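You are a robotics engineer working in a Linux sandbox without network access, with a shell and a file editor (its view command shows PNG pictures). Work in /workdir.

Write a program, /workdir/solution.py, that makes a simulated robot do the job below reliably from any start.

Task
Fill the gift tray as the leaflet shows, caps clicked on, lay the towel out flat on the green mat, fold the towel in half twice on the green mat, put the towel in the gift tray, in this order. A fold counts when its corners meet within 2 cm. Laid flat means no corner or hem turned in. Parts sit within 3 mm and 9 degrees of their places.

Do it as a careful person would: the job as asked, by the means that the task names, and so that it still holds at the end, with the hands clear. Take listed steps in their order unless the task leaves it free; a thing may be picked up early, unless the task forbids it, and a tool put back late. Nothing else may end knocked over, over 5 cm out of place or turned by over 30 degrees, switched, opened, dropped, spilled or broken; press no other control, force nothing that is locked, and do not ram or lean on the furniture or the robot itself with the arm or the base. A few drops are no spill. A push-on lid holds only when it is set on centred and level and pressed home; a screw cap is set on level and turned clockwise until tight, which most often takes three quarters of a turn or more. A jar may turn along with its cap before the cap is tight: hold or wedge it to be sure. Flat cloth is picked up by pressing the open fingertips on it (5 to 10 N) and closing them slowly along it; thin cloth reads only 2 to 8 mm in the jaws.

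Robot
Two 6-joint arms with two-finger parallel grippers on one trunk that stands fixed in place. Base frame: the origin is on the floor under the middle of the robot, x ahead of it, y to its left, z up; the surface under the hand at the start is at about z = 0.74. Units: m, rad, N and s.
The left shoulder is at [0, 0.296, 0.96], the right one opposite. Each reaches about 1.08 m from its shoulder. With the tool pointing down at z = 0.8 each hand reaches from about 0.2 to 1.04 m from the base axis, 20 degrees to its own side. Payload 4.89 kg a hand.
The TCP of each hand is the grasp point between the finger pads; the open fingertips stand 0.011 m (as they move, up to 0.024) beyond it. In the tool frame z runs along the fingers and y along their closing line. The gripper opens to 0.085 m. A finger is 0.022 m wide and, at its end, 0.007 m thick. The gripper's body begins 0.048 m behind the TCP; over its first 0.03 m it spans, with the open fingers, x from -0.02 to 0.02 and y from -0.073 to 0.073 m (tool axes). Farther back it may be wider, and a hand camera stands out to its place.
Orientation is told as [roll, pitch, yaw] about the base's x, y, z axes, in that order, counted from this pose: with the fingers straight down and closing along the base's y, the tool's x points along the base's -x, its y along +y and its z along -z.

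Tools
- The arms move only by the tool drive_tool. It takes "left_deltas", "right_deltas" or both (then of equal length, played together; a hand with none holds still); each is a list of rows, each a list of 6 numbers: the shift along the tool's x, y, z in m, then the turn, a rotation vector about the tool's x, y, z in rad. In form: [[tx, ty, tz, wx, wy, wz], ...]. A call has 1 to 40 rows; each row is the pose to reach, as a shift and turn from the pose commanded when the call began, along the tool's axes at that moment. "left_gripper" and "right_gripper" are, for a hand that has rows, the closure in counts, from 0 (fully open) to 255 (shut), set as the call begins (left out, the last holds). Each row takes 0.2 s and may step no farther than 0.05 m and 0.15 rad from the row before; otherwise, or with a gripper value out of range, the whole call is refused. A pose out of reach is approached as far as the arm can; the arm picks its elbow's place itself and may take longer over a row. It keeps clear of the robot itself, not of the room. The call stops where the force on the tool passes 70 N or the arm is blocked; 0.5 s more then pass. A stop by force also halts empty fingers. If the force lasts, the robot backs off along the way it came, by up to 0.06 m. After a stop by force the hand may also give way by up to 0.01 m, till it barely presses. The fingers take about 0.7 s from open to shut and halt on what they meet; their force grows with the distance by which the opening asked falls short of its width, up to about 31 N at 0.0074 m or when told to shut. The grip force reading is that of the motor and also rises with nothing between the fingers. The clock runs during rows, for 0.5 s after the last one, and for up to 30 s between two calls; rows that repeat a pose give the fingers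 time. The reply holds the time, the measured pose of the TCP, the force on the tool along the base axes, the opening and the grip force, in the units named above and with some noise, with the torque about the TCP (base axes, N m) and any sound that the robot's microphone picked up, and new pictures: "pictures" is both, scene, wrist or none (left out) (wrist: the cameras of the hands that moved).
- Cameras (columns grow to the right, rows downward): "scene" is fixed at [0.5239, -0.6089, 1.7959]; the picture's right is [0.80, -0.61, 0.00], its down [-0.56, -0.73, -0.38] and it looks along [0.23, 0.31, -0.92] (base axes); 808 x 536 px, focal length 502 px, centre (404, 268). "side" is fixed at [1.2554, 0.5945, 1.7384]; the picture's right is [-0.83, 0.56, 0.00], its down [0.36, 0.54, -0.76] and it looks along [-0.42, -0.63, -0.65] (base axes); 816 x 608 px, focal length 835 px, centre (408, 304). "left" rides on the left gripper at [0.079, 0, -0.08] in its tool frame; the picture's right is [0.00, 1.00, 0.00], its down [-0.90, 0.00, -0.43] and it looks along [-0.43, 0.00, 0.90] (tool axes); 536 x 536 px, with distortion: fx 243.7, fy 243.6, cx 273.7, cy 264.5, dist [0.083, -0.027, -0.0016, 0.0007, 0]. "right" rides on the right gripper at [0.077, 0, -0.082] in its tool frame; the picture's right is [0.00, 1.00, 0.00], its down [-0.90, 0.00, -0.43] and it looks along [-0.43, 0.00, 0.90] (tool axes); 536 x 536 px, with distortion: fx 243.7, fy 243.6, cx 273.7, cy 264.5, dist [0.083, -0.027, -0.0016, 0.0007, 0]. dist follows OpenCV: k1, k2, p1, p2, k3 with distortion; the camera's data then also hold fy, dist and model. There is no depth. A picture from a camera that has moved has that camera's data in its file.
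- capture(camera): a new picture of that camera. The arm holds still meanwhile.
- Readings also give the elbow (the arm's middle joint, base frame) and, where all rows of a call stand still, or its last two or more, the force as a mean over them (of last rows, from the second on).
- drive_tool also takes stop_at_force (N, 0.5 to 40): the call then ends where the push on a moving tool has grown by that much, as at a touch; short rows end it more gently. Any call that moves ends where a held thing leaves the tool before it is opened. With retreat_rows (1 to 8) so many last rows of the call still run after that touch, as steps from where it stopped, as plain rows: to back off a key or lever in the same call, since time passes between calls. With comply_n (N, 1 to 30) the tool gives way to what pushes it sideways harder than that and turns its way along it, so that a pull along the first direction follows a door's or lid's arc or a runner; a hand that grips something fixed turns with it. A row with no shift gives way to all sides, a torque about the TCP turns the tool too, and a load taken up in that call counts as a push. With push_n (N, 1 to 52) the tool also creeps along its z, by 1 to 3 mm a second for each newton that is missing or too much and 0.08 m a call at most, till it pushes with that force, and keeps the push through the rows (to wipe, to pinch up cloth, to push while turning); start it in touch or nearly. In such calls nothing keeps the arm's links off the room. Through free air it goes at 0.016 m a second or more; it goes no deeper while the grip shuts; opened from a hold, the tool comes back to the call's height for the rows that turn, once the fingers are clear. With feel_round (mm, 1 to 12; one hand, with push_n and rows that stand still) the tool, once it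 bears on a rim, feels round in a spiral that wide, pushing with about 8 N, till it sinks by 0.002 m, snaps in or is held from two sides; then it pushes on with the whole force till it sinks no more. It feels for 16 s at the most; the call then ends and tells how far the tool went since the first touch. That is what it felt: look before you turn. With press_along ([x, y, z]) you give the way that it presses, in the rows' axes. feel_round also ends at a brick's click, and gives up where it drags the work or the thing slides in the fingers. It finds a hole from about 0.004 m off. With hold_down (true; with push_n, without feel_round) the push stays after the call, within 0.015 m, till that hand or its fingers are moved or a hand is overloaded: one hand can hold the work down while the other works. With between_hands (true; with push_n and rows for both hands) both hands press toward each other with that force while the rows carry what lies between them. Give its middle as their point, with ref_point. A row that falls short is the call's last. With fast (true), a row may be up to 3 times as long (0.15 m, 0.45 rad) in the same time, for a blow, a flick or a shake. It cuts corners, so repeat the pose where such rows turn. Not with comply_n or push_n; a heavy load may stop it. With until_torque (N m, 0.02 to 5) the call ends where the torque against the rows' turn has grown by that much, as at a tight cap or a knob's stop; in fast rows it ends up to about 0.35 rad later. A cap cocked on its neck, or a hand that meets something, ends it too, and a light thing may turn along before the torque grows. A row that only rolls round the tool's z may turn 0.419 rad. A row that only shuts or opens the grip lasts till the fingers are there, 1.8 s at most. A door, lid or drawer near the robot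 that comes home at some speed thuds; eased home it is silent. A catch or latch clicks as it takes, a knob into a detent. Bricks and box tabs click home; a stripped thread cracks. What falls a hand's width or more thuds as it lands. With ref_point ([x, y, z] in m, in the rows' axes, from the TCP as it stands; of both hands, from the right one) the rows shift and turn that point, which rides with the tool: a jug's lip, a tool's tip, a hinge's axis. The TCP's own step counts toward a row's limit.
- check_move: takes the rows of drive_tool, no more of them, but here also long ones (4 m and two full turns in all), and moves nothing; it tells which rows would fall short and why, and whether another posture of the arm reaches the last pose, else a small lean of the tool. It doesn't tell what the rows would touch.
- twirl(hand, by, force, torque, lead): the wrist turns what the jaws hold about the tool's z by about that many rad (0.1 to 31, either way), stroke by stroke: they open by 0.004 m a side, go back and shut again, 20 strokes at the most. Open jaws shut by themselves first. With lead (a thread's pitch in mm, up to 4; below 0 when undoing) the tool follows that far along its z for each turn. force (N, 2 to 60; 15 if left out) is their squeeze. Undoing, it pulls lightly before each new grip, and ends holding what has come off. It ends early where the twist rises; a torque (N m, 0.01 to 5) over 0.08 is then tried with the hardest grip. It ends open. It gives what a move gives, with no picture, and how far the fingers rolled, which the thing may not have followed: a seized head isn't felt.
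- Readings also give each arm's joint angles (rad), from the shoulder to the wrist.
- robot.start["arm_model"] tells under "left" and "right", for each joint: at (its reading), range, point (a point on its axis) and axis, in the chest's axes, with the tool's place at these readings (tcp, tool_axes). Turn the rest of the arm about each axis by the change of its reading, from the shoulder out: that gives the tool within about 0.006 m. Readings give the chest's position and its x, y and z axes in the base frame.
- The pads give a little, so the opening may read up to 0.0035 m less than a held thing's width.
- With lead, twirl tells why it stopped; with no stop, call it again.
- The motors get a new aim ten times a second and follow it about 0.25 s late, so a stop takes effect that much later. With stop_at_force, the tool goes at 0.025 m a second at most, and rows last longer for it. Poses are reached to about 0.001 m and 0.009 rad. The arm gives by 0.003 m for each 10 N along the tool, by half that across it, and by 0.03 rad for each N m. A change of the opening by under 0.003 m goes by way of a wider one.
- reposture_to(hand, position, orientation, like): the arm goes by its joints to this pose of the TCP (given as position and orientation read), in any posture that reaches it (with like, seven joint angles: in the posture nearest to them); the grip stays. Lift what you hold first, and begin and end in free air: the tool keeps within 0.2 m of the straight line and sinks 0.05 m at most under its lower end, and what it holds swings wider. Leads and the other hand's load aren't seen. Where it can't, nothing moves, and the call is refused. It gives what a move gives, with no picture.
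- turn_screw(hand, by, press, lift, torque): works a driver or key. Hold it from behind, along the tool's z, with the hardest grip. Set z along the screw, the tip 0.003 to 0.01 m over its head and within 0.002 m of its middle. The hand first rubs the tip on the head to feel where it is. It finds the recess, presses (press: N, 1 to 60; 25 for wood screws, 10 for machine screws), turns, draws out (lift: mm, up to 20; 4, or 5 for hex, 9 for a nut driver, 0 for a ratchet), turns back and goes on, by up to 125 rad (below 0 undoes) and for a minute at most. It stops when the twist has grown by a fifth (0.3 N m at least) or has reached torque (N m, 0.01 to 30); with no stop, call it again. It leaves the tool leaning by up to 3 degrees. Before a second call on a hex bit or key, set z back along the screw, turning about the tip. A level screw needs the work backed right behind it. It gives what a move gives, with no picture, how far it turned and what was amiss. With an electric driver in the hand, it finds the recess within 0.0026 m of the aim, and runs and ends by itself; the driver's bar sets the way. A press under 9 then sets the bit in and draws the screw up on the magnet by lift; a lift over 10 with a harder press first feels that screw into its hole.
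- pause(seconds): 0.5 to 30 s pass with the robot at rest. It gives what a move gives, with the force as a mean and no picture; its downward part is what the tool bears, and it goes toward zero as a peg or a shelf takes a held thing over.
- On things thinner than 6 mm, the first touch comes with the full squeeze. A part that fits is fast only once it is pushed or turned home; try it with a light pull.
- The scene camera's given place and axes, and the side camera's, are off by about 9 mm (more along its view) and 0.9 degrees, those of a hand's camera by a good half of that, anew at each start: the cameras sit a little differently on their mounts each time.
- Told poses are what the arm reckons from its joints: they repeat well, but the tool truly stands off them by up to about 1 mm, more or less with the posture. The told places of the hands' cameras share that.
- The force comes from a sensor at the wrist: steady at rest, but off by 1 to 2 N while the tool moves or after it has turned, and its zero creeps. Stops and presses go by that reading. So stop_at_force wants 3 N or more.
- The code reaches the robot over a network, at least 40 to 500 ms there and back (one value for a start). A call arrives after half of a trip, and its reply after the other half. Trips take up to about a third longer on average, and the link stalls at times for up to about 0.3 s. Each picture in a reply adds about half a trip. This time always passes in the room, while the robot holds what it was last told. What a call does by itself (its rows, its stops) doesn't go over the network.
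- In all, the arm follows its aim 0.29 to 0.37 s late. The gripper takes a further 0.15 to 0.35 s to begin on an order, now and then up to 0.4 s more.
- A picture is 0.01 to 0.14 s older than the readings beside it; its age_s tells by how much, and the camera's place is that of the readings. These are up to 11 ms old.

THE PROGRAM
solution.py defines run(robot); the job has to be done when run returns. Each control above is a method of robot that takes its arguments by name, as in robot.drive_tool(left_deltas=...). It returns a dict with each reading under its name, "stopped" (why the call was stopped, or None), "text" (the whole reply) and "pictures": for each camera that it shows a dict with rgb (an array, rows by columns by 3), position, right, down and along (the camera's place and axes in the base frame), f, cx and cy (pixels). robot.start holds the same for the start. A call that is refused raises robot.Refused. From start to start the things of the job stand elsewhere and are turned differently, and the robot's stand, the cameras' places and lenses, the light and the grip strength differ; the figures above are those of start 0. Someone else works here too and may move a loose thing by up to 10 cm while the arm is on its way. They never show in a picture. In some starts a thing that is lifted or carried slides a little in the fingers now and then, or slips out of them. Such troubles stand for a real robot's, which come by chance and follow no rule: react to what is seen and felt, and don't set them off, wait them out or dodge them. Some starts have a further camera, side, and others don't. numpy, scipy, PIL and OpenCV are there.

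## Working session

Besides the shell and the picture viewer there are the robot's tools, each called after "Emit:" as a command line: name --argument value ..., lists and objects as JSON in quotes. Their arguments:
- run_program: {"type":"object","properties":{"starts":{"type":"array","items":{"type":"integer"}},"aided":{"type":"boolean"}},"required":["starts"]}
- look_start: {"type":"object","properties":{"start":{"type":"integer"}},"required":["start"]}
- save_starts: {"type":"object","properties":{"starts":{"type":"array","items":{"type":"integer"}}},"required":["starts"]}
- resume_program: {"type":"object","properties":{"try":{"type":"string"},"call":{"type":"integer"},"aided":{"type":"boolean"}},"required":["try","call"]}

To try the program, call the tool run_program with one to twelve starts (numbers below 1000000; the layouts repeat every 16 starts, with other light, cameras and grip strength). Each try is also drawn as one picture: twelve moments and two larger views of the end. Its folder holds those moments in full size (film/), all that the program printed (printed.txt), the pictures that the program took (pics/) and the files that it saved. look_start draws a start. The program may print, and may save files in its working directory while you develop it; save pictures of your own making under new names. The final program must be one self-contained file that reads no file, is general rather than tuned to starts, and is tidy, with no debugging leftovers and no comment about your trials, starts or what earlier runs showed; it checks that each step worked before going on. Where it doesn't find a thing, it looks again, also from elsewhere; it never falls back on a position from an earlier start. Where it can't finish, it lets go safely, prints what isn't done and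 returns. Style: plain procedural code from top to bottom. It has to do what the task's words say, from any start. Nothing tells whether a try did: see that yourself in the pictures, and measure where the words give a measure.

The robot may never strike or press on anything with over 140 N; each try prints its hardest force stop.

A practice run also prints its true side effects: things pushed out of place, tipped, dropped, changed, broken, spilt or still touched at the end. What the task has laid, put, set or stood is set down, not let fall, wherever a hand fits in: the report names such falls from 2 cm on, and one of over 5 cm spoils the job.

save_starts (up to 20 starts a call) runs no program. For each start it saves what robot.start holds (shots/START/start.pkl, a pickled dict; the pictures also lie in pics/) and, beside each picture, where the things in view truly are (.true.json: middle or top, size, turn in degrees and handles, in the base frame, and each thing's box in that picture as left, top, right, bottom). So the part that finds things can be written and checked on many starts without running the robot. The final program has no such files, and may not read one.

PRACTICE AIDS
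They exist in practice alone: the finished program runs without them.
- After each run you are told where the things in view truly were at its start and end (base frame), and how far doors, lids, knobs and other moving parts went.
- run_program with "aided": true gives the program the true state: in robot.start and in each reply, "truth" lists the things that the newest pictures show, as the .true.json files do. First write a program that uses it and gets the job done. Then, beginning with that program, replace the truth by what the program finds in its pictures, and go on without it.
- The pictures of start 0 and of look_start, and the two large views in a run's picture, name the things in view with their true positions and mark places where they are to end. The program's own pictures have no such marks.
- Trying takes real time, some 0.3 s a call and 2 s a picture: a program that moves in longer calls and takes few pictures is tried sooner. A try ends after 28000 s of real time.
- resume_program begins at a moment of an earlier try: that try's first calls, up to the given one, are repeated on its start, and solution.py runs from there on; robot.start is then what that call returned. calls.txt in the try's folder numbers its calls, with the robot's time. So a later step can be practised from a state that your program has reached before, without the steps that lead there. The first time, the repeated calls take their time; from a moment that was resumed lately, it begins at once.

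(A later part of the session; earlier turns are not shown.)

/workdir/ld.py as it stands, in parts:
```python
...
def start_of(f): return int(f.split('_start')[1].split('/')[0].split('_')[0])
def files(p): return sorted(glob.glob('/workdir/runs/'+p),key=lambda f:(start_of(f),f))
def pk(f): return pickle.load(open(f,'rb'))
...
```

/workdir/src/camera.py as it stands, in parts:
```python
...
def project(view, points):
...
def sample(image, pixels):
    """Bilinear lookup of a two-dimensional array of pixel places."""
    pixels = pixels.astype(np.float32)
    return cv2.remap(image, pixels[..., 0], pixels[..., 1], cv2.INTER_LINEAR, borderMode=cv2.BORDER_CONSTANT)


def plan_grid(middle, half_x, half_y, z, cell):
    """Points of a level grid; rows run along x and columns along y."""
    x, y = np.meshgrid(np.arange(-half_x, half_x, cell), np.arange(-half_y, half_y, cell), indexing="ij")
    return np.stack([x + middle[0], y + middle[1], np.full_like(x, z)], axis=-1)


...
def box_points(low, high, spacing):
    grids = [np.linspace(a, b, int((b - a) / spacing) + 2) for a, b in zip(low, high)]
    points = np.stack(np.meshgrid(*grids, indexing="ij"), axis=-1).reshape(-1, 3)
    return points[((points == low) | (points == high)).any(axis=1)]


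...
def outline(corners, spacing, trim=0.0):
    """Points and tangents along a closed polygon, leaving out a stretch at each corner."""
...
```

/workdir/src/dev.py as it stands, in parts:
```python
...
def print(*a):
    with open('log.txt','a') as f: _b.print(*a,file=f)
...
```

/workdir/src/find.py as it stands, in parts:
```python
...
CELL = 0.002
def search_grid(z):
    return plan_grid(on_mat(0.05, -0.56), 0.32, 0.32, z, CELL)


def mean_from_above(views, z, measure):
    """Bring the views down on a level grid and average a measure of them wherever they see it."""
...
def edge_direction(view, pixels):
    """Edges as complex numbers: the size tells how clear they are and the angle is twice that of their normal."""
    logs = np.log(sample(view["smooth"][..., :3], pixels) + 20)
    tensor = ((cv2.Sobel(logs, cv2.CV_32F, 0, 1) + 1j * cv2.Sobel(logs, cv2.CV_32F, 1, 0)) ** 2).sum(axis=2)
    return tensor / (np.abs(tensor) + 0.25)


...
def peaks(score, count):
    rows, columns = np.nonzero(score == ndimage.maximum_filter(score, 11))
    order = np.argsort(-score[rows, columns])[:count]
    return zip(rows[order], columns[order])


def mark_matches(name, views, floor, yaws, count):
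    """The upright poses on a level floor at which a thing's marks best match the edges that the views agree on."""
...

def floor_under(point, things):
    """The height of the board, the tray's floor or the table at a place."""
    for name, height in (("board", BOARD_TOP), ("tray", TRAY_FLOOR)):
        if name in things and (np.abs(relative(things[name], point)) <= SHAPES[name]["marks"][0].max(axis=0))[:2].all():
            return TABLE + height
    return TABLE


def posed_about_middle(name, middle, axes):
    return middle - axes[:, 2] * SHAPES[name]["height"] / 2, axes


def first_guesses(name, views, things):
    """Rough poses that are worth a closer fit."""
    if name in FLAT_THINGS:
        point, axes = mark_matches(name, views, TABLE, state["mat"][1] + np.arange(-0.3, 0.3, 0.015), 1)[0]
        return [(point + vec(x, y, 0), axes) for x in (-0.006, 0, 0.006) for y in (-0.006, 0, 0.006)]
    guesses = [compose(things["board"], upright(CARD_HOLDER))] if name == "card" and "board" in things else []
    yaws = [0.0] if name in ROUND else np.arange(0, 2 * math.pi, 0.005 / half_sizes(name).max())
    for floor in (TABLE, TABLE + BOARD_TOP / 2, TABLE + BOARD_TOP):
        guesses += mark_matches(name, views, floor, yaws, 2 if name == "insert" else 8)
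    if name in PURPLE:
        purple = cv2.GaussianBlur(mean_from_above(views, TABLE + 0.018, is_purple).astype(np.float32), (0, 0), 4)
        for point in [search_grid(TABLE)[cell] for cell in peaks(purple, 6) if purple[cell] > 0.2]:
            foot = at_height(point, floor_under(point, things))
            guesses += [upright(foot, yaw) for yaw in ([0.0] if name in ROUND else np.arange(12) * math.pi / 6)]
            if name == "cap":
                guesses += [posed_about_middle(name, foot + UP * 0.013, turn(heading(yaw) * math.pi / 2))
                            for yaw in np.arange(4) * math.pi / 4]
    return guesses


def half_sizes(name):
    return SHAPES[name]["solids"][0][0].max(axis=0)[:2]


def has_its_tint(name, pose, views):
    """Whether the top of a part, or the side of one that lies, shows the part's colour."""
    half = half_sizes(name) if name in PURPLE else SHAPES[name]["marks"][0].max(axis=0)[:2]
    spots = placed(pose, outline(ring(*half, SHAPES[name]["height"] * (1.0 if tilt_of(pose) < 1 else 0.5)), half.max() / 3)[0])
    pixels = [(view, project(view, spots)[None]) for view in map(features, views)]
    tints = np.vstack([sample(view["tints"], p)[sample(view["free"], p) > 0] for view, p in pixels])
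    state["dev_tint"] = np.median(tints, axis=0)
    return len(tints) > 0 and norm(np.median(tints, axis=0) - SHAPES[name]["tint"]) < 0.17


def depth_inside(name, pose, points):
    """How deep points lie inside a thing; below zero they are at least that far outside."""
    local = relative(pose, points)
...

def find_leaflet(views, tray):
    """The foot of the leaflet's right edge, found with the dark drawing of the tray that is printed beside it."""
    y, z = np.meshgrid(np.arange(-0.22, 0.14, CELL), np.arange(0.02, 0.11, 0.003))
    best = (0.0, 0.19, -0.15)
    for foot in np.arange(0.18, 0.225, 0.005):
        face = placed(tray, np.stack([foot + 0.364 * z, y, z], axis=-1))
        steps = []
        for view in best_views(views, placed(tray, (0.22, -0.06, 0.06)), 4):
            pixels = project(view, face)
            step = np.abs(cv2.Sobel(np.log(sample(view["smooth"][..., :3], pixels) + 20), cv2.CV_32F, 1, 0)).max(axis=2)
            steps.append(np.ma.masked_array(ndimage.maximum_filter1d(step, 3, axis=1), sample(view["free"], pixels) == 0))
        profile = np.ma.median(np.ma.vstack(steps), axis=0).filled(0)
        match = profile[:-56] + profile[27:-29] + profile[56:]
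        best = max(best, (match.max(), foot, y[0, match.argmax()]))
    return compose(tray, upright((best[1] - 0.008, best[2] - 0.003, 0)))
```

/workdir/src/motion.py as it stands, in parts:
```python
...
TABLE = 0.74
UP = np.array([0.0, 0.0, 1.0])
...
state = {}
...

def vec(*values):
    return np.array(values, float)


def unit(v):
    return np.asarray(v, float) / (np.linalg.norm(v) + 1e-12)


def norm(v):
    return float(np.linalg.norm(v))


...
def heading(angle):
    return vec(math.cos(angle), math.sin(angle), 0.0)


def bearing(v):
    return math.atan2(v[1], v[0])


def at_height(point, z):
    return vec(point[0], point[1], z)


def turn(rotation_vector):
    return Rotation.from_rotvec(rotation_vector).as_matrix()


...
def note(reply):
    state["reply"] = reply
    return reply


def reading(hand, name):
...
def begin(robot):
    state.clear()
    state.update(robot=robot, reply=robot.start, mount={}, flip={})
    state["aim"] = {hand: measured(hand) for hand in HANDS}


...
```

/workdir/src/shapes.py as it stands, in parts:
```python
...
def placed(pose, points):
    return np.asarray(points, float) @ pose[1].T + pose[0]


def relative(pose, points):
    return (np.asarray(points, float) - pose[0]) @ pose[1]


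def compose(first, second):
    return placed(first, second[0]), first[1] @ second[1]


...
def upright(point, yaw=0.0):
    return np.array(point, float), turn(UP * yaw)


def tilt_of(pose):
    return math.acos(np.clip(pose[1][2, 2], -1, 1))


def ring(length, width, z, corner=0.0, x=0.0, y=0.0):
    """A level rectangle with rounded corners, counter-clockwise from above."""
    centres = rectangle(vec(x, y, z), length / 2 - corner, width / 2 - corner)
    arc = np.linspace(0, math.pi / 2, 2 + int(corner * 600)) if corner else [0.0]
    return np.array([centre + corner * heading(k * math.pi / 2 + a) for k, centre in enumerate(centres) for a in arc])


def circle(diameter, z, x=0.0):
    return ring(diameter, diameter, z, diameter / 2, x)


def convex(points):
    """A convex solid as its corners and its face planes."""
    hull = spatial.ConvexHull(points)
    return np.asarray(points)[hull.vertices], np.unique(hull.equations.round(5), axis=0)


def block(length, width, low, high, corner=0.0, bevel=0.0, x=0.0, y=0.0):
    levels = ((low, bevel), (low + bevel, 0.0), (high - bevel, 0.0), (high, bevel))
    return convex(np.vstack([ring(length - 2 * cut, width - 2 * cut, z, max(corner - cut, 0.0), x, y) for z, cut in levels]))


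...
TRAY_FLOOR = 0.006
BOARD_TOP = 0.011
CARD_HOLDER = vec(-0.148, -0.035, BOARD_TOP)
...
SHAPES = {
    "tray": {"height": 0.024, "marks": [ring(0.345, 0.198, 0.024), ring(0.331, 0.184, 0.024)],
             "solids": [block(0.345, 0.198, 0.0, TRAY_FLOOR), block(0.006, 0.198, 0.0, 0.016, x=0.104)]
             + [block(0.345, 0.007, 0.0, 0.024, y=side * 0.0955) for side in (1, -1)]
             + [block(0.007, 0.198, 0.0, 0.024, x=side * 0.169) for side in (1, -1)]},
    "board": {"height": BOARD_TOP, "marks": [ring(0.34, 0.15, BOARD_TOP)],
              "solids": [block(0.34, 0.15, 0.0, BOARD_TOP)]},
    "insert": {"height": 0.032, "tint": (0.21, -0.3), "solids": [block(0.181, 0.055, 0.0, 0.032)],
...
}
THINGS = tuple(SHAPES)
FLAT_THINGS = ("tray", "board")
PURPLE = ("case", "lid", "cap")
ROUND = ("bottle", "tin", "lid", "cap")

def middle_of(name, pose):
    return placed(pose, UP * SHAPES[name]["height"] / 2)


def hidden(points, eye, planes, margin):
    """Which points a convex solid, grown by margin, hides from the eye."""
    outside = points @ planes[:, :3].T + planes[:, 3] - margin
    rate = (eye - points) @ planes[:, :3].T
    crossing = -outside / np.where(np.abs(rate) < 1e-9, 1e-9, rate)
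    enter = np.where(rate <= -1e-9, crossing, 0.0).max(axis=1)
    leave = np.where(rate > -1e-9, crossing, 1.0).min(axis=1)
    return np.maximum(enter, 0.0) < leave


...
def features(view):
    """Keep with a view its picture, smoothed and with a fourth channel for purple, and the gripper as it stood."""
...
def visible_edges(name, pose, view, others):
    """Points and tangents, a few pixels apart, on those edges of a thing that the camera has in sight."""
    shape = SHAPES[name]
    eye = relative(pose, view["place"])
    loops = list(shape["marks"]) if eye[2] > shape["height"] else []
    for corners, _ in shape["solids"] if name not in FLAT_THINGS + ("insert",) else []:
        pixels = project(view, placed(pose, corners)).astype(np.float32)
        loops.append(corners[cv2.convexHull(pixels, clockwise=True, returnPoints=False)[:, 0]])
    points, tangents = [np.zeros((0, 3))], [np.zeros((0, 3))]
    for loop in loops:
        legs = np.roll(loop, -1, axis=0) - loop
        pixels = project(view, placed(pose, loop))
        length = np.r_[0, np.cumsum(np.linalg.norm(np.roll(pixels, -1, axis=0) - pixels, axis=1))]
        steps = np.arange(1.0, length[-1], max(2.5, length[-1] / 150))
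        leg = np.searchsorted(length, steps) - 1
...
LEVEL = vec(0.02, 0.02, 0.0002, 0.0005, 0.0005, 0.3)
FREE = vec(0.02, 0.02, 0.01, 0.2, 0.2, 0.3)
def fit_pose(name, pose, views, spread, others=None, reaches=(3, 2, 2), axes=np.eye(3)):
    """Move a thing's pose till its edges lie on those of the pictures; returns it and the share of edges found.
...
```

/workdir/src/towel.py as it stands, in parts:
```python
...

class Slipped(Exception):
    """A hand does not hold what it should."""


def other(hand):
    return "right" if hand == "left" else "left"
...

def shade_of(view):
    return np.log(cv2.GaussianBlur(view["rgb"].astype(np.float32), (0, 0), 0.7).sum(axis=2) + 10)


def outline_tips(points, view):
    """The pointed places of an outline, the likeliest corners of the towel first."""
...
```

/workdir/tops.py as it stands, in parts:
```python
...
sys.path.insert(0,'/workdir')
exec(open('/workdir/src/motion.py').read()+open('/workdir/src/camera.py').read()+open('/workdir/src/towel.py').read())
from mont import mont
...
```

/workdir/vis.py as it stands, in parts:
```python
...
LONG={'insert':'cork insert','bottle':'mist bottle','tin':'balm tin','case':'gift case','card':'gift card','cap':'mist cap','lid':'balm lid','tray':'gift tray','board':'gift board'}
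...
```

```bash
cd /workdir && cp src/fill.py src/fill_v1.py && cp src/grasp.py src/grasp_v1.py && cp src/find.py src/find_v1.py && python - <<'E'
s=open('src/shapes.py').read()
s=s.replace('''"solids": [block(0.34, 0.15, 0.0, BOARD_TOP)]},''','''"solids": [block(0.34, 0.15, 0.0, BOARD_TOP), block(0.014, 0.056, 0.0, 0.02, x=CARD_HOLDER[0], y=CARD_HOLDER[1])]},''')
s=s.replace('''THINGS = tuple(SHAPES)
''','''THINGS = tuple(SHAPES)
SHAPES["leaflet"] = {"solids": [convex([(x, y, z) for y in (0, 0.43) for x, z in ((0, 0), (0.21, 0), (0.098, 0.27))])]}
SHAPES["table"] = {"solids": [block(3.0, 3.0, -1.0, 0.0)]}
''')
s=s.replace('''def hidden(points''','''def posed_about_middle(name, middle, axes):
    return middle - axes[:, 2] * SHAPES[name]["height"] / 2, axes


def turned_about_middle(name, pose, rotation_vector):
    """The pose after a turn that is given in the thing's own axes."""
    return posed_about_middle(name, middle_of(name, pose), pose[1] @ turn(rotation_vector))


def corners_of(name, pose):
    return placed(pose, np.vstack([corners for corners, _ in SHAPES[name]["solids"]]))


def half_sizes(name):
    return SHAPES[name]["solids"][0][0].max(axis=0)[:2]


@functools.lru_cache(None)
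def bounds(name):
    corners = corners_of(name, upright((0, 0, 0)))
    return corners.min(axis=0), corners.max(axis=0)


@functools.lru_cache(None)
def skin(name):
    """Points all over a part, in its own frame."""
    points = box_points(*bounds(name), 0.004)
    if name in ROUND:
        points[:, :2] *= np.minimum(1.0, half_sizes(name)[0] / (np.linalg.norm(points[:, :2], axis=1, keepdims=True) + 1e-9))
    return points


def depth_inside(name, pose, points):
    """How deep points lie inside a thing; below zero they are at least that far outside."""
    local = relative(pose, points)
    return np.max([-(local @ planes[:, :3].T + planes[:, 3]).max(axis=-1) for _, planes in SHAPES[name]["solids"]], axis=0)


def gaps(points, things, limit=0.012):
    """How far some points stay from each thing, up to a limit."""
    found = [limit]
    for name, pose in things.items():
        low, high = bounds(name)
        local = relative(pose, points)
        near = points[((local > low - limit) & (local < high + limit)).all(axis=1)]
        found.append(min(limit, -depth_inside(name, pose, near).max()) if len(near) else limit)
    return np.array(found)


def hidden(points''')
s=s.replace('''    loops = list(shape["marks"]) if eye[2] > shape["height"] else []
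''','''    loops = list(shape["marks"]) if eye[2] > shape["height"] else []
    loops += [circle(2 * half_sizes(name)[0], 0.0)] if name in ROUND and eye[2] < 0 else []
''')
open('src/shapes.py','w').write(s)

m=open('src/motion.py').read()
m=m.replace('''def vec(*values):''','''class Slipped(Exception):
    """A try has gone wrong and is to be made again."""


def vec(*values):''')
m=m.replace('''    state["reply"] = reply
    return reply
''','''    state["reply"] = reply
    state["snapped"] |= "snap" in str(reply.get("heard"))
    return reply
''').replace("mount={}, flip={})","mount={}, flip={}, things={}, seated=[], snapped=False)")
open('src/motion.py','w').write(m)
t=open('src/towel.py').read()
t=t.replace('''class Slipped(Exception):
    """A hand does not hold what it should."""


''','')
open('src/towel.py','w').write(t)

f=open('src/find.py').read()
head=f[:f.index('def floor_under')]
tail=f[f.index('def find_leaflet'):]
mid='''def floor_under(point, things):
    """The height of the insert, the board, the tray's floor or the table at a place."""
    for name, height in (("insert", SHAPES["insert"]["height"]), ("board", BOARD_TOP), ("tray", TRAY_FLOOR)):
        if name in things and (np.abs(relative(things[name], point)) <= half_sizes(name))[:2].all():
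            return height + (things[name][0][2] if name == "insert" else TABLE)
    return TABLE


def resting(name, point, axes):
    """The pose in which a thing has its middle over a point and its lowest corner as high as that point."""
    pose = posed_about_middle(name, point, axes)
    return pose[0] + UP * (point[2] - corners_of(name, pose)[:, 2].min()), axes


def laid_level(name, axes):
    """The nearest axes with which a thing has one of its sides down."""
    if name in ROUND:
        axes = axes @ turn(UP * bearing(axes[2]))
    upper = max(np.vstack([axes.T, -axes.T]), key=lambda axis: axis[2])
    return turn(unit(np.cross(upper, UP)) * math.acos(min(1.0, upper[2]))) @ axes


def first_guesses(name, views, things):
    """Rough poses, anywhere on the table, that are worth a closer fit."""
    if name in FLAT_THINGS:
        point, axes = mark_matches(name, views, TABLE, state["mat"][1] + np.arange(-0.3, 0.3, 0.015), 1)[0]
        return [(point + vec(x, y, 0), axes) for x in (-0.006, 0, 0.006) for y in (-0.006, 0, 0.006)]
    guesses = [compose(things["board"], upright(CARD_HOLDER))] if name == "card" and "board" in things else []
    yaws = [0.0] if name in ROUND else np.arange(0, 2 * math.pi, 0.005 / half_sizes(name).max())
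    for floor in TABLE + np.arange(5 if name == "insert" else 3) * BOARD_TOP / 2:
        guesses += mark_matches(name, views, floor, yaws, 2 if name == "insert" else 8)
    if name in PURPLE:
        purple = cv2.GaussianBlur(mean_from_above(views, TABLE + 0.018, is_purple).astype(np.float32), (0, 0), 4)
        for point in [search_grid(TABLE)[cell] for cell in peaks(purple, 6) if purple[cell] > 0.2]:
            foot = at_height(point, floor_under(point, things))
            guesses += [upright(foot, yaw) for yaw in ([0.0] if name in ROUND else np.arange(6) * math.pi / 12)]
            if name == "cap":
                guesses += [resting(name, foot, turn(heading(yaw) * math.pi / 2)) for yaw in np.arange(4) * math.pi / 4]
    return [pose for pose in guesses if name in FLAT_THINGS or has_its_tint(name, pose, best_views(views, middle_of(name, pose), 4))]


def guesses_near(name, spot, views, things):
    """Rough poses near a spot for a part that may lie any way up: those whose outlines best match the edges."""
    floors = {floor_under(spot + heading(k) * 0.025 * (k > 0), things) for k in range(7)}
    shifts = np.vstack([plan_grid((0, 0), 0.021, 0.021, floor - spot[2], CELL).reshape(-1, 3) for floor in floors])
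    fields = []
    for view in map(features, views):
        field = edge_direction(view, np.dstack(np.meshgrid(*map(np.arange, view["frame"].shape[::-1]))))
        field = ndimage.gaussian_filter(field.real, 1.5) + 1j * ndimage.gaussian_filter(field.imag, 1.5)
        steps = project(view, spot + UP * 0.01 + shifts) - project(view, spot + UP * 0.01)
        fields.append((view, (field * view["free"]).astype(np.complex64), steps.round().astype(int)))
    turns = Rotation.from_quat(np.random.default_rng(0).normal(size=(400 if name in ROUND else 1000, 4))).as_matrix()
    guesses = []
    for group in (turns, [laid_level(name, axes) for axes in turns[:200]]):
        matches = []
        for axes in group:
            pose, total, count = resting(name, spot, axes), np.zeros(len(shifts)), 20
            for view, field, steps in fields:
                points, tangents = (values[::2] for values in visible_edges(name, pose, view, {}))
                pixels = project(view, points)
                along = (project(view, points + tangents * 0.001) - pixels) @ np.array([-1j, 1])
                cells = (pixels.round().astype(int) @ [1, field.shape[1]])[None] + (steps @ [1, field.shape[1]])[:, None]
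                total -= (field.take(cells, mode="clip") @ (along / np.abs(along)) ** 2).real
                count += len(points)
            matches.append((total.max() / count, (pose[0] + shifts[total.argmax()], axes)))
        guesses += [pose for _, pose in sorted(matches, key=lambda match: -match[0])[:15]]
    return guesses


def has_its_tint(name, pose, views):
    """Whether the top of a part, or the side of one that lies, shows the part's colour."""
    half = half_sizes(name) if name in PURPLE else SHAPES[name]["marks"][0].max(axis=0)[:2]
    spots = placed(pose, outline(ring(*half, SHAPES[name]["height"] * (1.0 if tilt_of(pose) < 1 else 0.5)), half.max() / 3)[0])
    pixels = [(view, project(view, spots)[None]) for view in map(features, views)]
    tints = np.vstack([np.zeros((0, 2))] + [sample(view["tints"], p)[sample(view["free"], p) > 0] for view, p in pixels])
    return len(tints) > 0 and norm(np.median(tints, axis=0) - SHAPES[name]["tint"]) < 0.17


def best_views(views, point, count):
    """The views that have a point in sight, the nearest first."""
    seeing = [view for view in map(features, views) if sample(view["free"], project(view, point)[None, None])[0, 0]]
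    return sorted(seeing, key=lambda view: norm(view["place"] - point))[:count]


def leans_on_something(name, pose, things):
    points = placed(pose, skin(name))
    lowest = points[np.argmin(points[:, 2])]
    floor = floor_under(lowest, {other: things[other] for other in FLAT_THINGS if other in things})
    return lowest[2] > TABLE - 0.005 and gaps(points[points[:, 2] > floor + 0.005], things).min() < 0.003


def settle(name, pose, views, things):
    """The best fit near a rough pose: level on its floor, unless a leaning pose is clearly better."""
    size, middle = half_sizes(name).max(), middle_of(name, pose)
    floor = TABLE if name in FLAT_THINGS else floor_under(middle, things)
    level = fit_pose(name, resting(name, at_height(middle, floor), laid_level(name, pose[1])), views, LEVEL, things)
    if name in FLAT_THINGS:
        return level
    starts = [pose] + [turned_about_middle(name, pose, heading(k * math.pi / 2) * 0.008 / size) for k in range(4)]
    fits = [fit_pose(name, start, views, FREE, things, (6, 4, 2, 2)) for start in starts]
    fits = [(pose, score) for pose, score in fits if score > level[1] + 0.04 and leans_on_something(name, pose, things)]
    return max(fits, key=lambda fit: fit[1], default=level)


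def best_fit(name, guesses, views, things):
    """The best pose, with its score, that some guesses lead to; things are the poses of the others."""
    fits = []
    for pose in guesses:
        middle = middle_of(name, pose)
        seeing = best_views(views, middle, 4)
        if len(seeing) > 1 and all(depth_inside(n, things[n], middle) < -0.004 for n in things if n not in FLAT_THINGS):
            spread = FREE if tilt_of(pose) > 0.1 or name == "insert" else LEVEL
            reaches = (5, 3, 2) if name in PURPLE or tilt_of(pose) > 0.1 else (2, 2)
            fits.append(fit_pose(name, pose, seeing, spread, things, reaches) + (seeing,))
    fits = [settle(name, pose, seeing, things) for pose, _, seeing in sorted(fits, key=lambda fit: -fit[1])[:3]]
    state["dev_fits"] = fits
    return max(fits, key=lambda fit: fit[1], default=(None, 0.0))


def changed_spots(before, after):
    """The places on the table where pairs of pictures from the same poses differ, the largest change first."""
    views = []
    for old, new in zip(before, after):
        ratio = cv2.GaussianBlur(np.log((features(new)["smooth"][..., :3] + 20) / (features(old)["smooth"][..., :3] + 20)), (0, 0), 1.2)
        views.append(dict(new, change=np.minimum(np.abs(ratio - np.median(ratio, axis=(0, 1))).max(axis=2) / 0.2, 1.0) ** 2))
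    change = mean_from_above(views, TABLE + 0.018, lambda view, pixels: sample(np.float32(view["change"]), pixels))
    change = cv2.GaussianBlur(np.float32(change), (0, 0), 7)
    return [search_grid(TABLE)[cell] for cell in peaks(change, 4) if change[cell] > 0.06]


def shade_of(view):
    return np.log(cv2.GaussianBlur(view["rgb"].astype(np.float32), (0, 0), 0.7).sum(axis=2) + 10)


def shades(pose, views, points, normal):
    """The shades of some points on a face of a thing, one row for each view that looks on that face."""
    points = placed(pose, points)
    facing = [view for view in best_views(views, points.mean(axis=0), 4) if unit(view["place"] - points[0]) @ pose[1] @ normal > 0.4]
    return np.array([sample(shade_of(view), project(view, points)[None])[0] for view in facing]).reshape(-1, len(points))


def hollowness(name, pose, views):
    """How clearly the top of a lid or cap shows a rim round a hollow; None where it is not in sight."""
    diameter, height = 2 * half_sizes(name)[0], SHAPES[name]["height"]
    rim = circle(diameter - 0.003, height)
    seen = shades(pose, views, np.vstack([rim, rim * vec(0.72, 0.72, 1)]), UP)
    return np.abs(seen[:, :len(rim)] - seen[:, len(rim):]).mean(axis=1).max() if len(seen) else None


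def right_way_round(name, pose, views):
    """Of the poses that give a part the same outline, the one that its hollow, clasp or print shows."""
    flipped = turned_about_middle(name, pose, [math.pi, 0, 0])
    if name in ("lid", "cap"):
        top, bottom = (hollowness(name, p, views) for p in (pose, flipped))
        print("   hollow", top, bottom)
        return flipped if (0.15 if top is None else top) > (0.15 if bottom is None else bottom) else pose
    if name == "case":
        poses = [turned_about_middle(name, p, UP * k * math.pi / 2) for p in (pose, flipped) for k in range(4)]
        clasp = ring(0.005, 0.005, 0.018, y=-0.0108)
        seen = [shades(p, views, np.vstack([clasp, clasp * vec(1, -1, 1)]), UP) for p in poses]
        print("   clasp", [round(float(np.mean(s[:, :4] - s[:, 4:])), 2) if len(s) else None for s in seen])
        return poses[np.argmax([np.mean(s[:, :4] - s[:, 4:]) if len(s) else 0.25 for s in seen])]
    return pose


'''
open('src/find.py','w').write(head+mid+tail)
t=open('src/towel.py').read()
t=t.replace('''def shade_of(view):
    return np.log(cv2.GaussianBlur(view["rgb"].astype(np.float32), (0, 0), 0.7).sum(axis=2) + 10)


''','')
open('src/towel.py','w').write(t)
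E
cat > t21.py <<'E'
import os; os.environ['OMP_NUM_THREADS']='1'; os.environ['OPENBLAS_NUM_THREADS']='1'
from vis import *
cv2.setNumThreads(1)
rng=np.random.default_rng(1)
for f in files('020_start*/k*_locate_*.pkl')[int(sys.argv[1])::7][:8]:
    n=f.split('_')[-1][:-4]
    if n=='insert': continue
    vs,T,th=pk(f); t=np.array(T[LONG[n]]['centre']); others={k:p for k,p in th.items() if k!=n}
    t0=time.time()
    g=guesses_near(n,at_height(t+rng.uniform(-.012,.012,3),TABLE),vs,others); t1=time.time()
    p,s=best_fit(n,g,vs,others)
    if p is None: print(start_of(f),n,None); continue
    p=right_way_round(n,p,vs)
    print(start_of(f),n,'%.0f+%.0fs'%(t1-t0,time.time()-t1),((middle_of(n,p)-t)*1000).round(1),'tilt %.0f'%math.degrees(tilt_of(p)),T[LONG[n]]['tilt'],[round(x[1],2) for x in state['dev_fits']],flush=True)
E
(python t21.py 1 > v/o1.txt 2>&1 &  python t21.py 4 > v/o2.txt 2>&1; wait); cat v/o1.txt v/o2.txt
```

```text
Traceback (most recent call last):
  File "/workdir/t21.py", line 10, in <module>
    g=guesses_near(n,at_height(t+rng.uniform(-.012,.012,3),TABLE),vs,others); t1=time.time()
  File "src", line 798, in guesses_near
  File "src", line 758, in floor_under
ValueError: operands could not be broadcast together with shapes (3,) (2,) 
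Traceback (most recent call last):
  File "/workdir/t21.py", line 10, in <module>
    g=guesses_near(n,at_height(t+rng.uniform(-.012,.012,3),TABLE),vs,others); t1=time.time()
  File "src", line 798, in guesses_near
  File "src", line 758, in floor_under
ValueError: operands could not be broadcast together with shapes (3,) (2,) 
```

```bash
cd /workdir && sed -i 's/(np.abs(relative(things\[name\], point)) <= half_sizes(name))\[:2\].all()/(np.abs(relative(things[name], point)[:2]) <= half_sizes(name)).all()/; s/@ np.array(\[-1j, 1\])/@ [1, 1j]/; s/total -= (field.take/total += (field.take/' src/find.py && (python t21.py 1 > v/o1.txt 2>&1 &  python t21.py 4 > v/o2.txt 2>&1; wait); cat v/o1.txt v/o2.txt
```

```text
0 tin 3+2s [-0.2  0.2 -0.2] tilt 0 0 [0.42, 0.41, 0.18]
1 card 3+1s [ 7.2 -1.2 -2.5] tilt 15 0 [0.6, 0.57, 0.52]
   clasp [None, None, None, None, -0.35, 0.04, 0.35, -0.04]
2 case 3+1s [ 1.2  0.3 -1.5] tilt 21 22 [0.77, 0.76, 0.76]
4 card 3+2s [  3.7 -18.2 -33.5] tilt 90 0 [0.69, 0.56, 0.51]
5 card 4+1s [ -1.6  -8.5 -19.3] tilt 47 0 [0.61, 0.43, 0.28]
   hollow None 0.17128599
9 lid 4+3s [-0.  -1.1 -0.1] tilt 180 0 [0.34, 0.34, 0.35]
10 tin 6+2s [ 1.   0.2 -0.3] tilt 0 0 [0.62, 0.63, 0.63]
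   hollow None 0.08724171
0 cap 2+1s [-0.4 -0.4  0.3] tilt 0 0 [0.49, 0.48, 0.49]
   hollow None 0.10938909
1 lid 3+2s [ 0.4  1.1 -0.2] tilt 0 0 [0.44, 0.44, 0.44]
2 bottle 3+1s [ 0.9  0.4 -0.1] tilt 0 0 [0.6, 0.59, 0.6]
4 tin 3+1s [-0.7  1.2 -0.3] tilt 3 0 [0.54, 0.54, 0.54]
5 tin 3+1s [ 0.8  0.6 -0.3] tilt 0 0 [0.66, 0.66, 0.66]
   clasp [None, None, None, None, None, None, None, None]
5 case 5+1s [-1.9  0.6 -0.1] tilt 180 0 [0.58, 0.53, 0.54]
   clasp [None, None, None, None, -0.01, -0.74, 0.01, 0.74]
9 case 5+1s [-0.6  0.5 -0.4] tilt 0 0 [0.69, 0.69, 0.69]
   hollow 0.06410475 None
10 cap 3+1s [1.1 0.2 0.3] tilt 0 0 [0.63, 0.63, 0.65]
```

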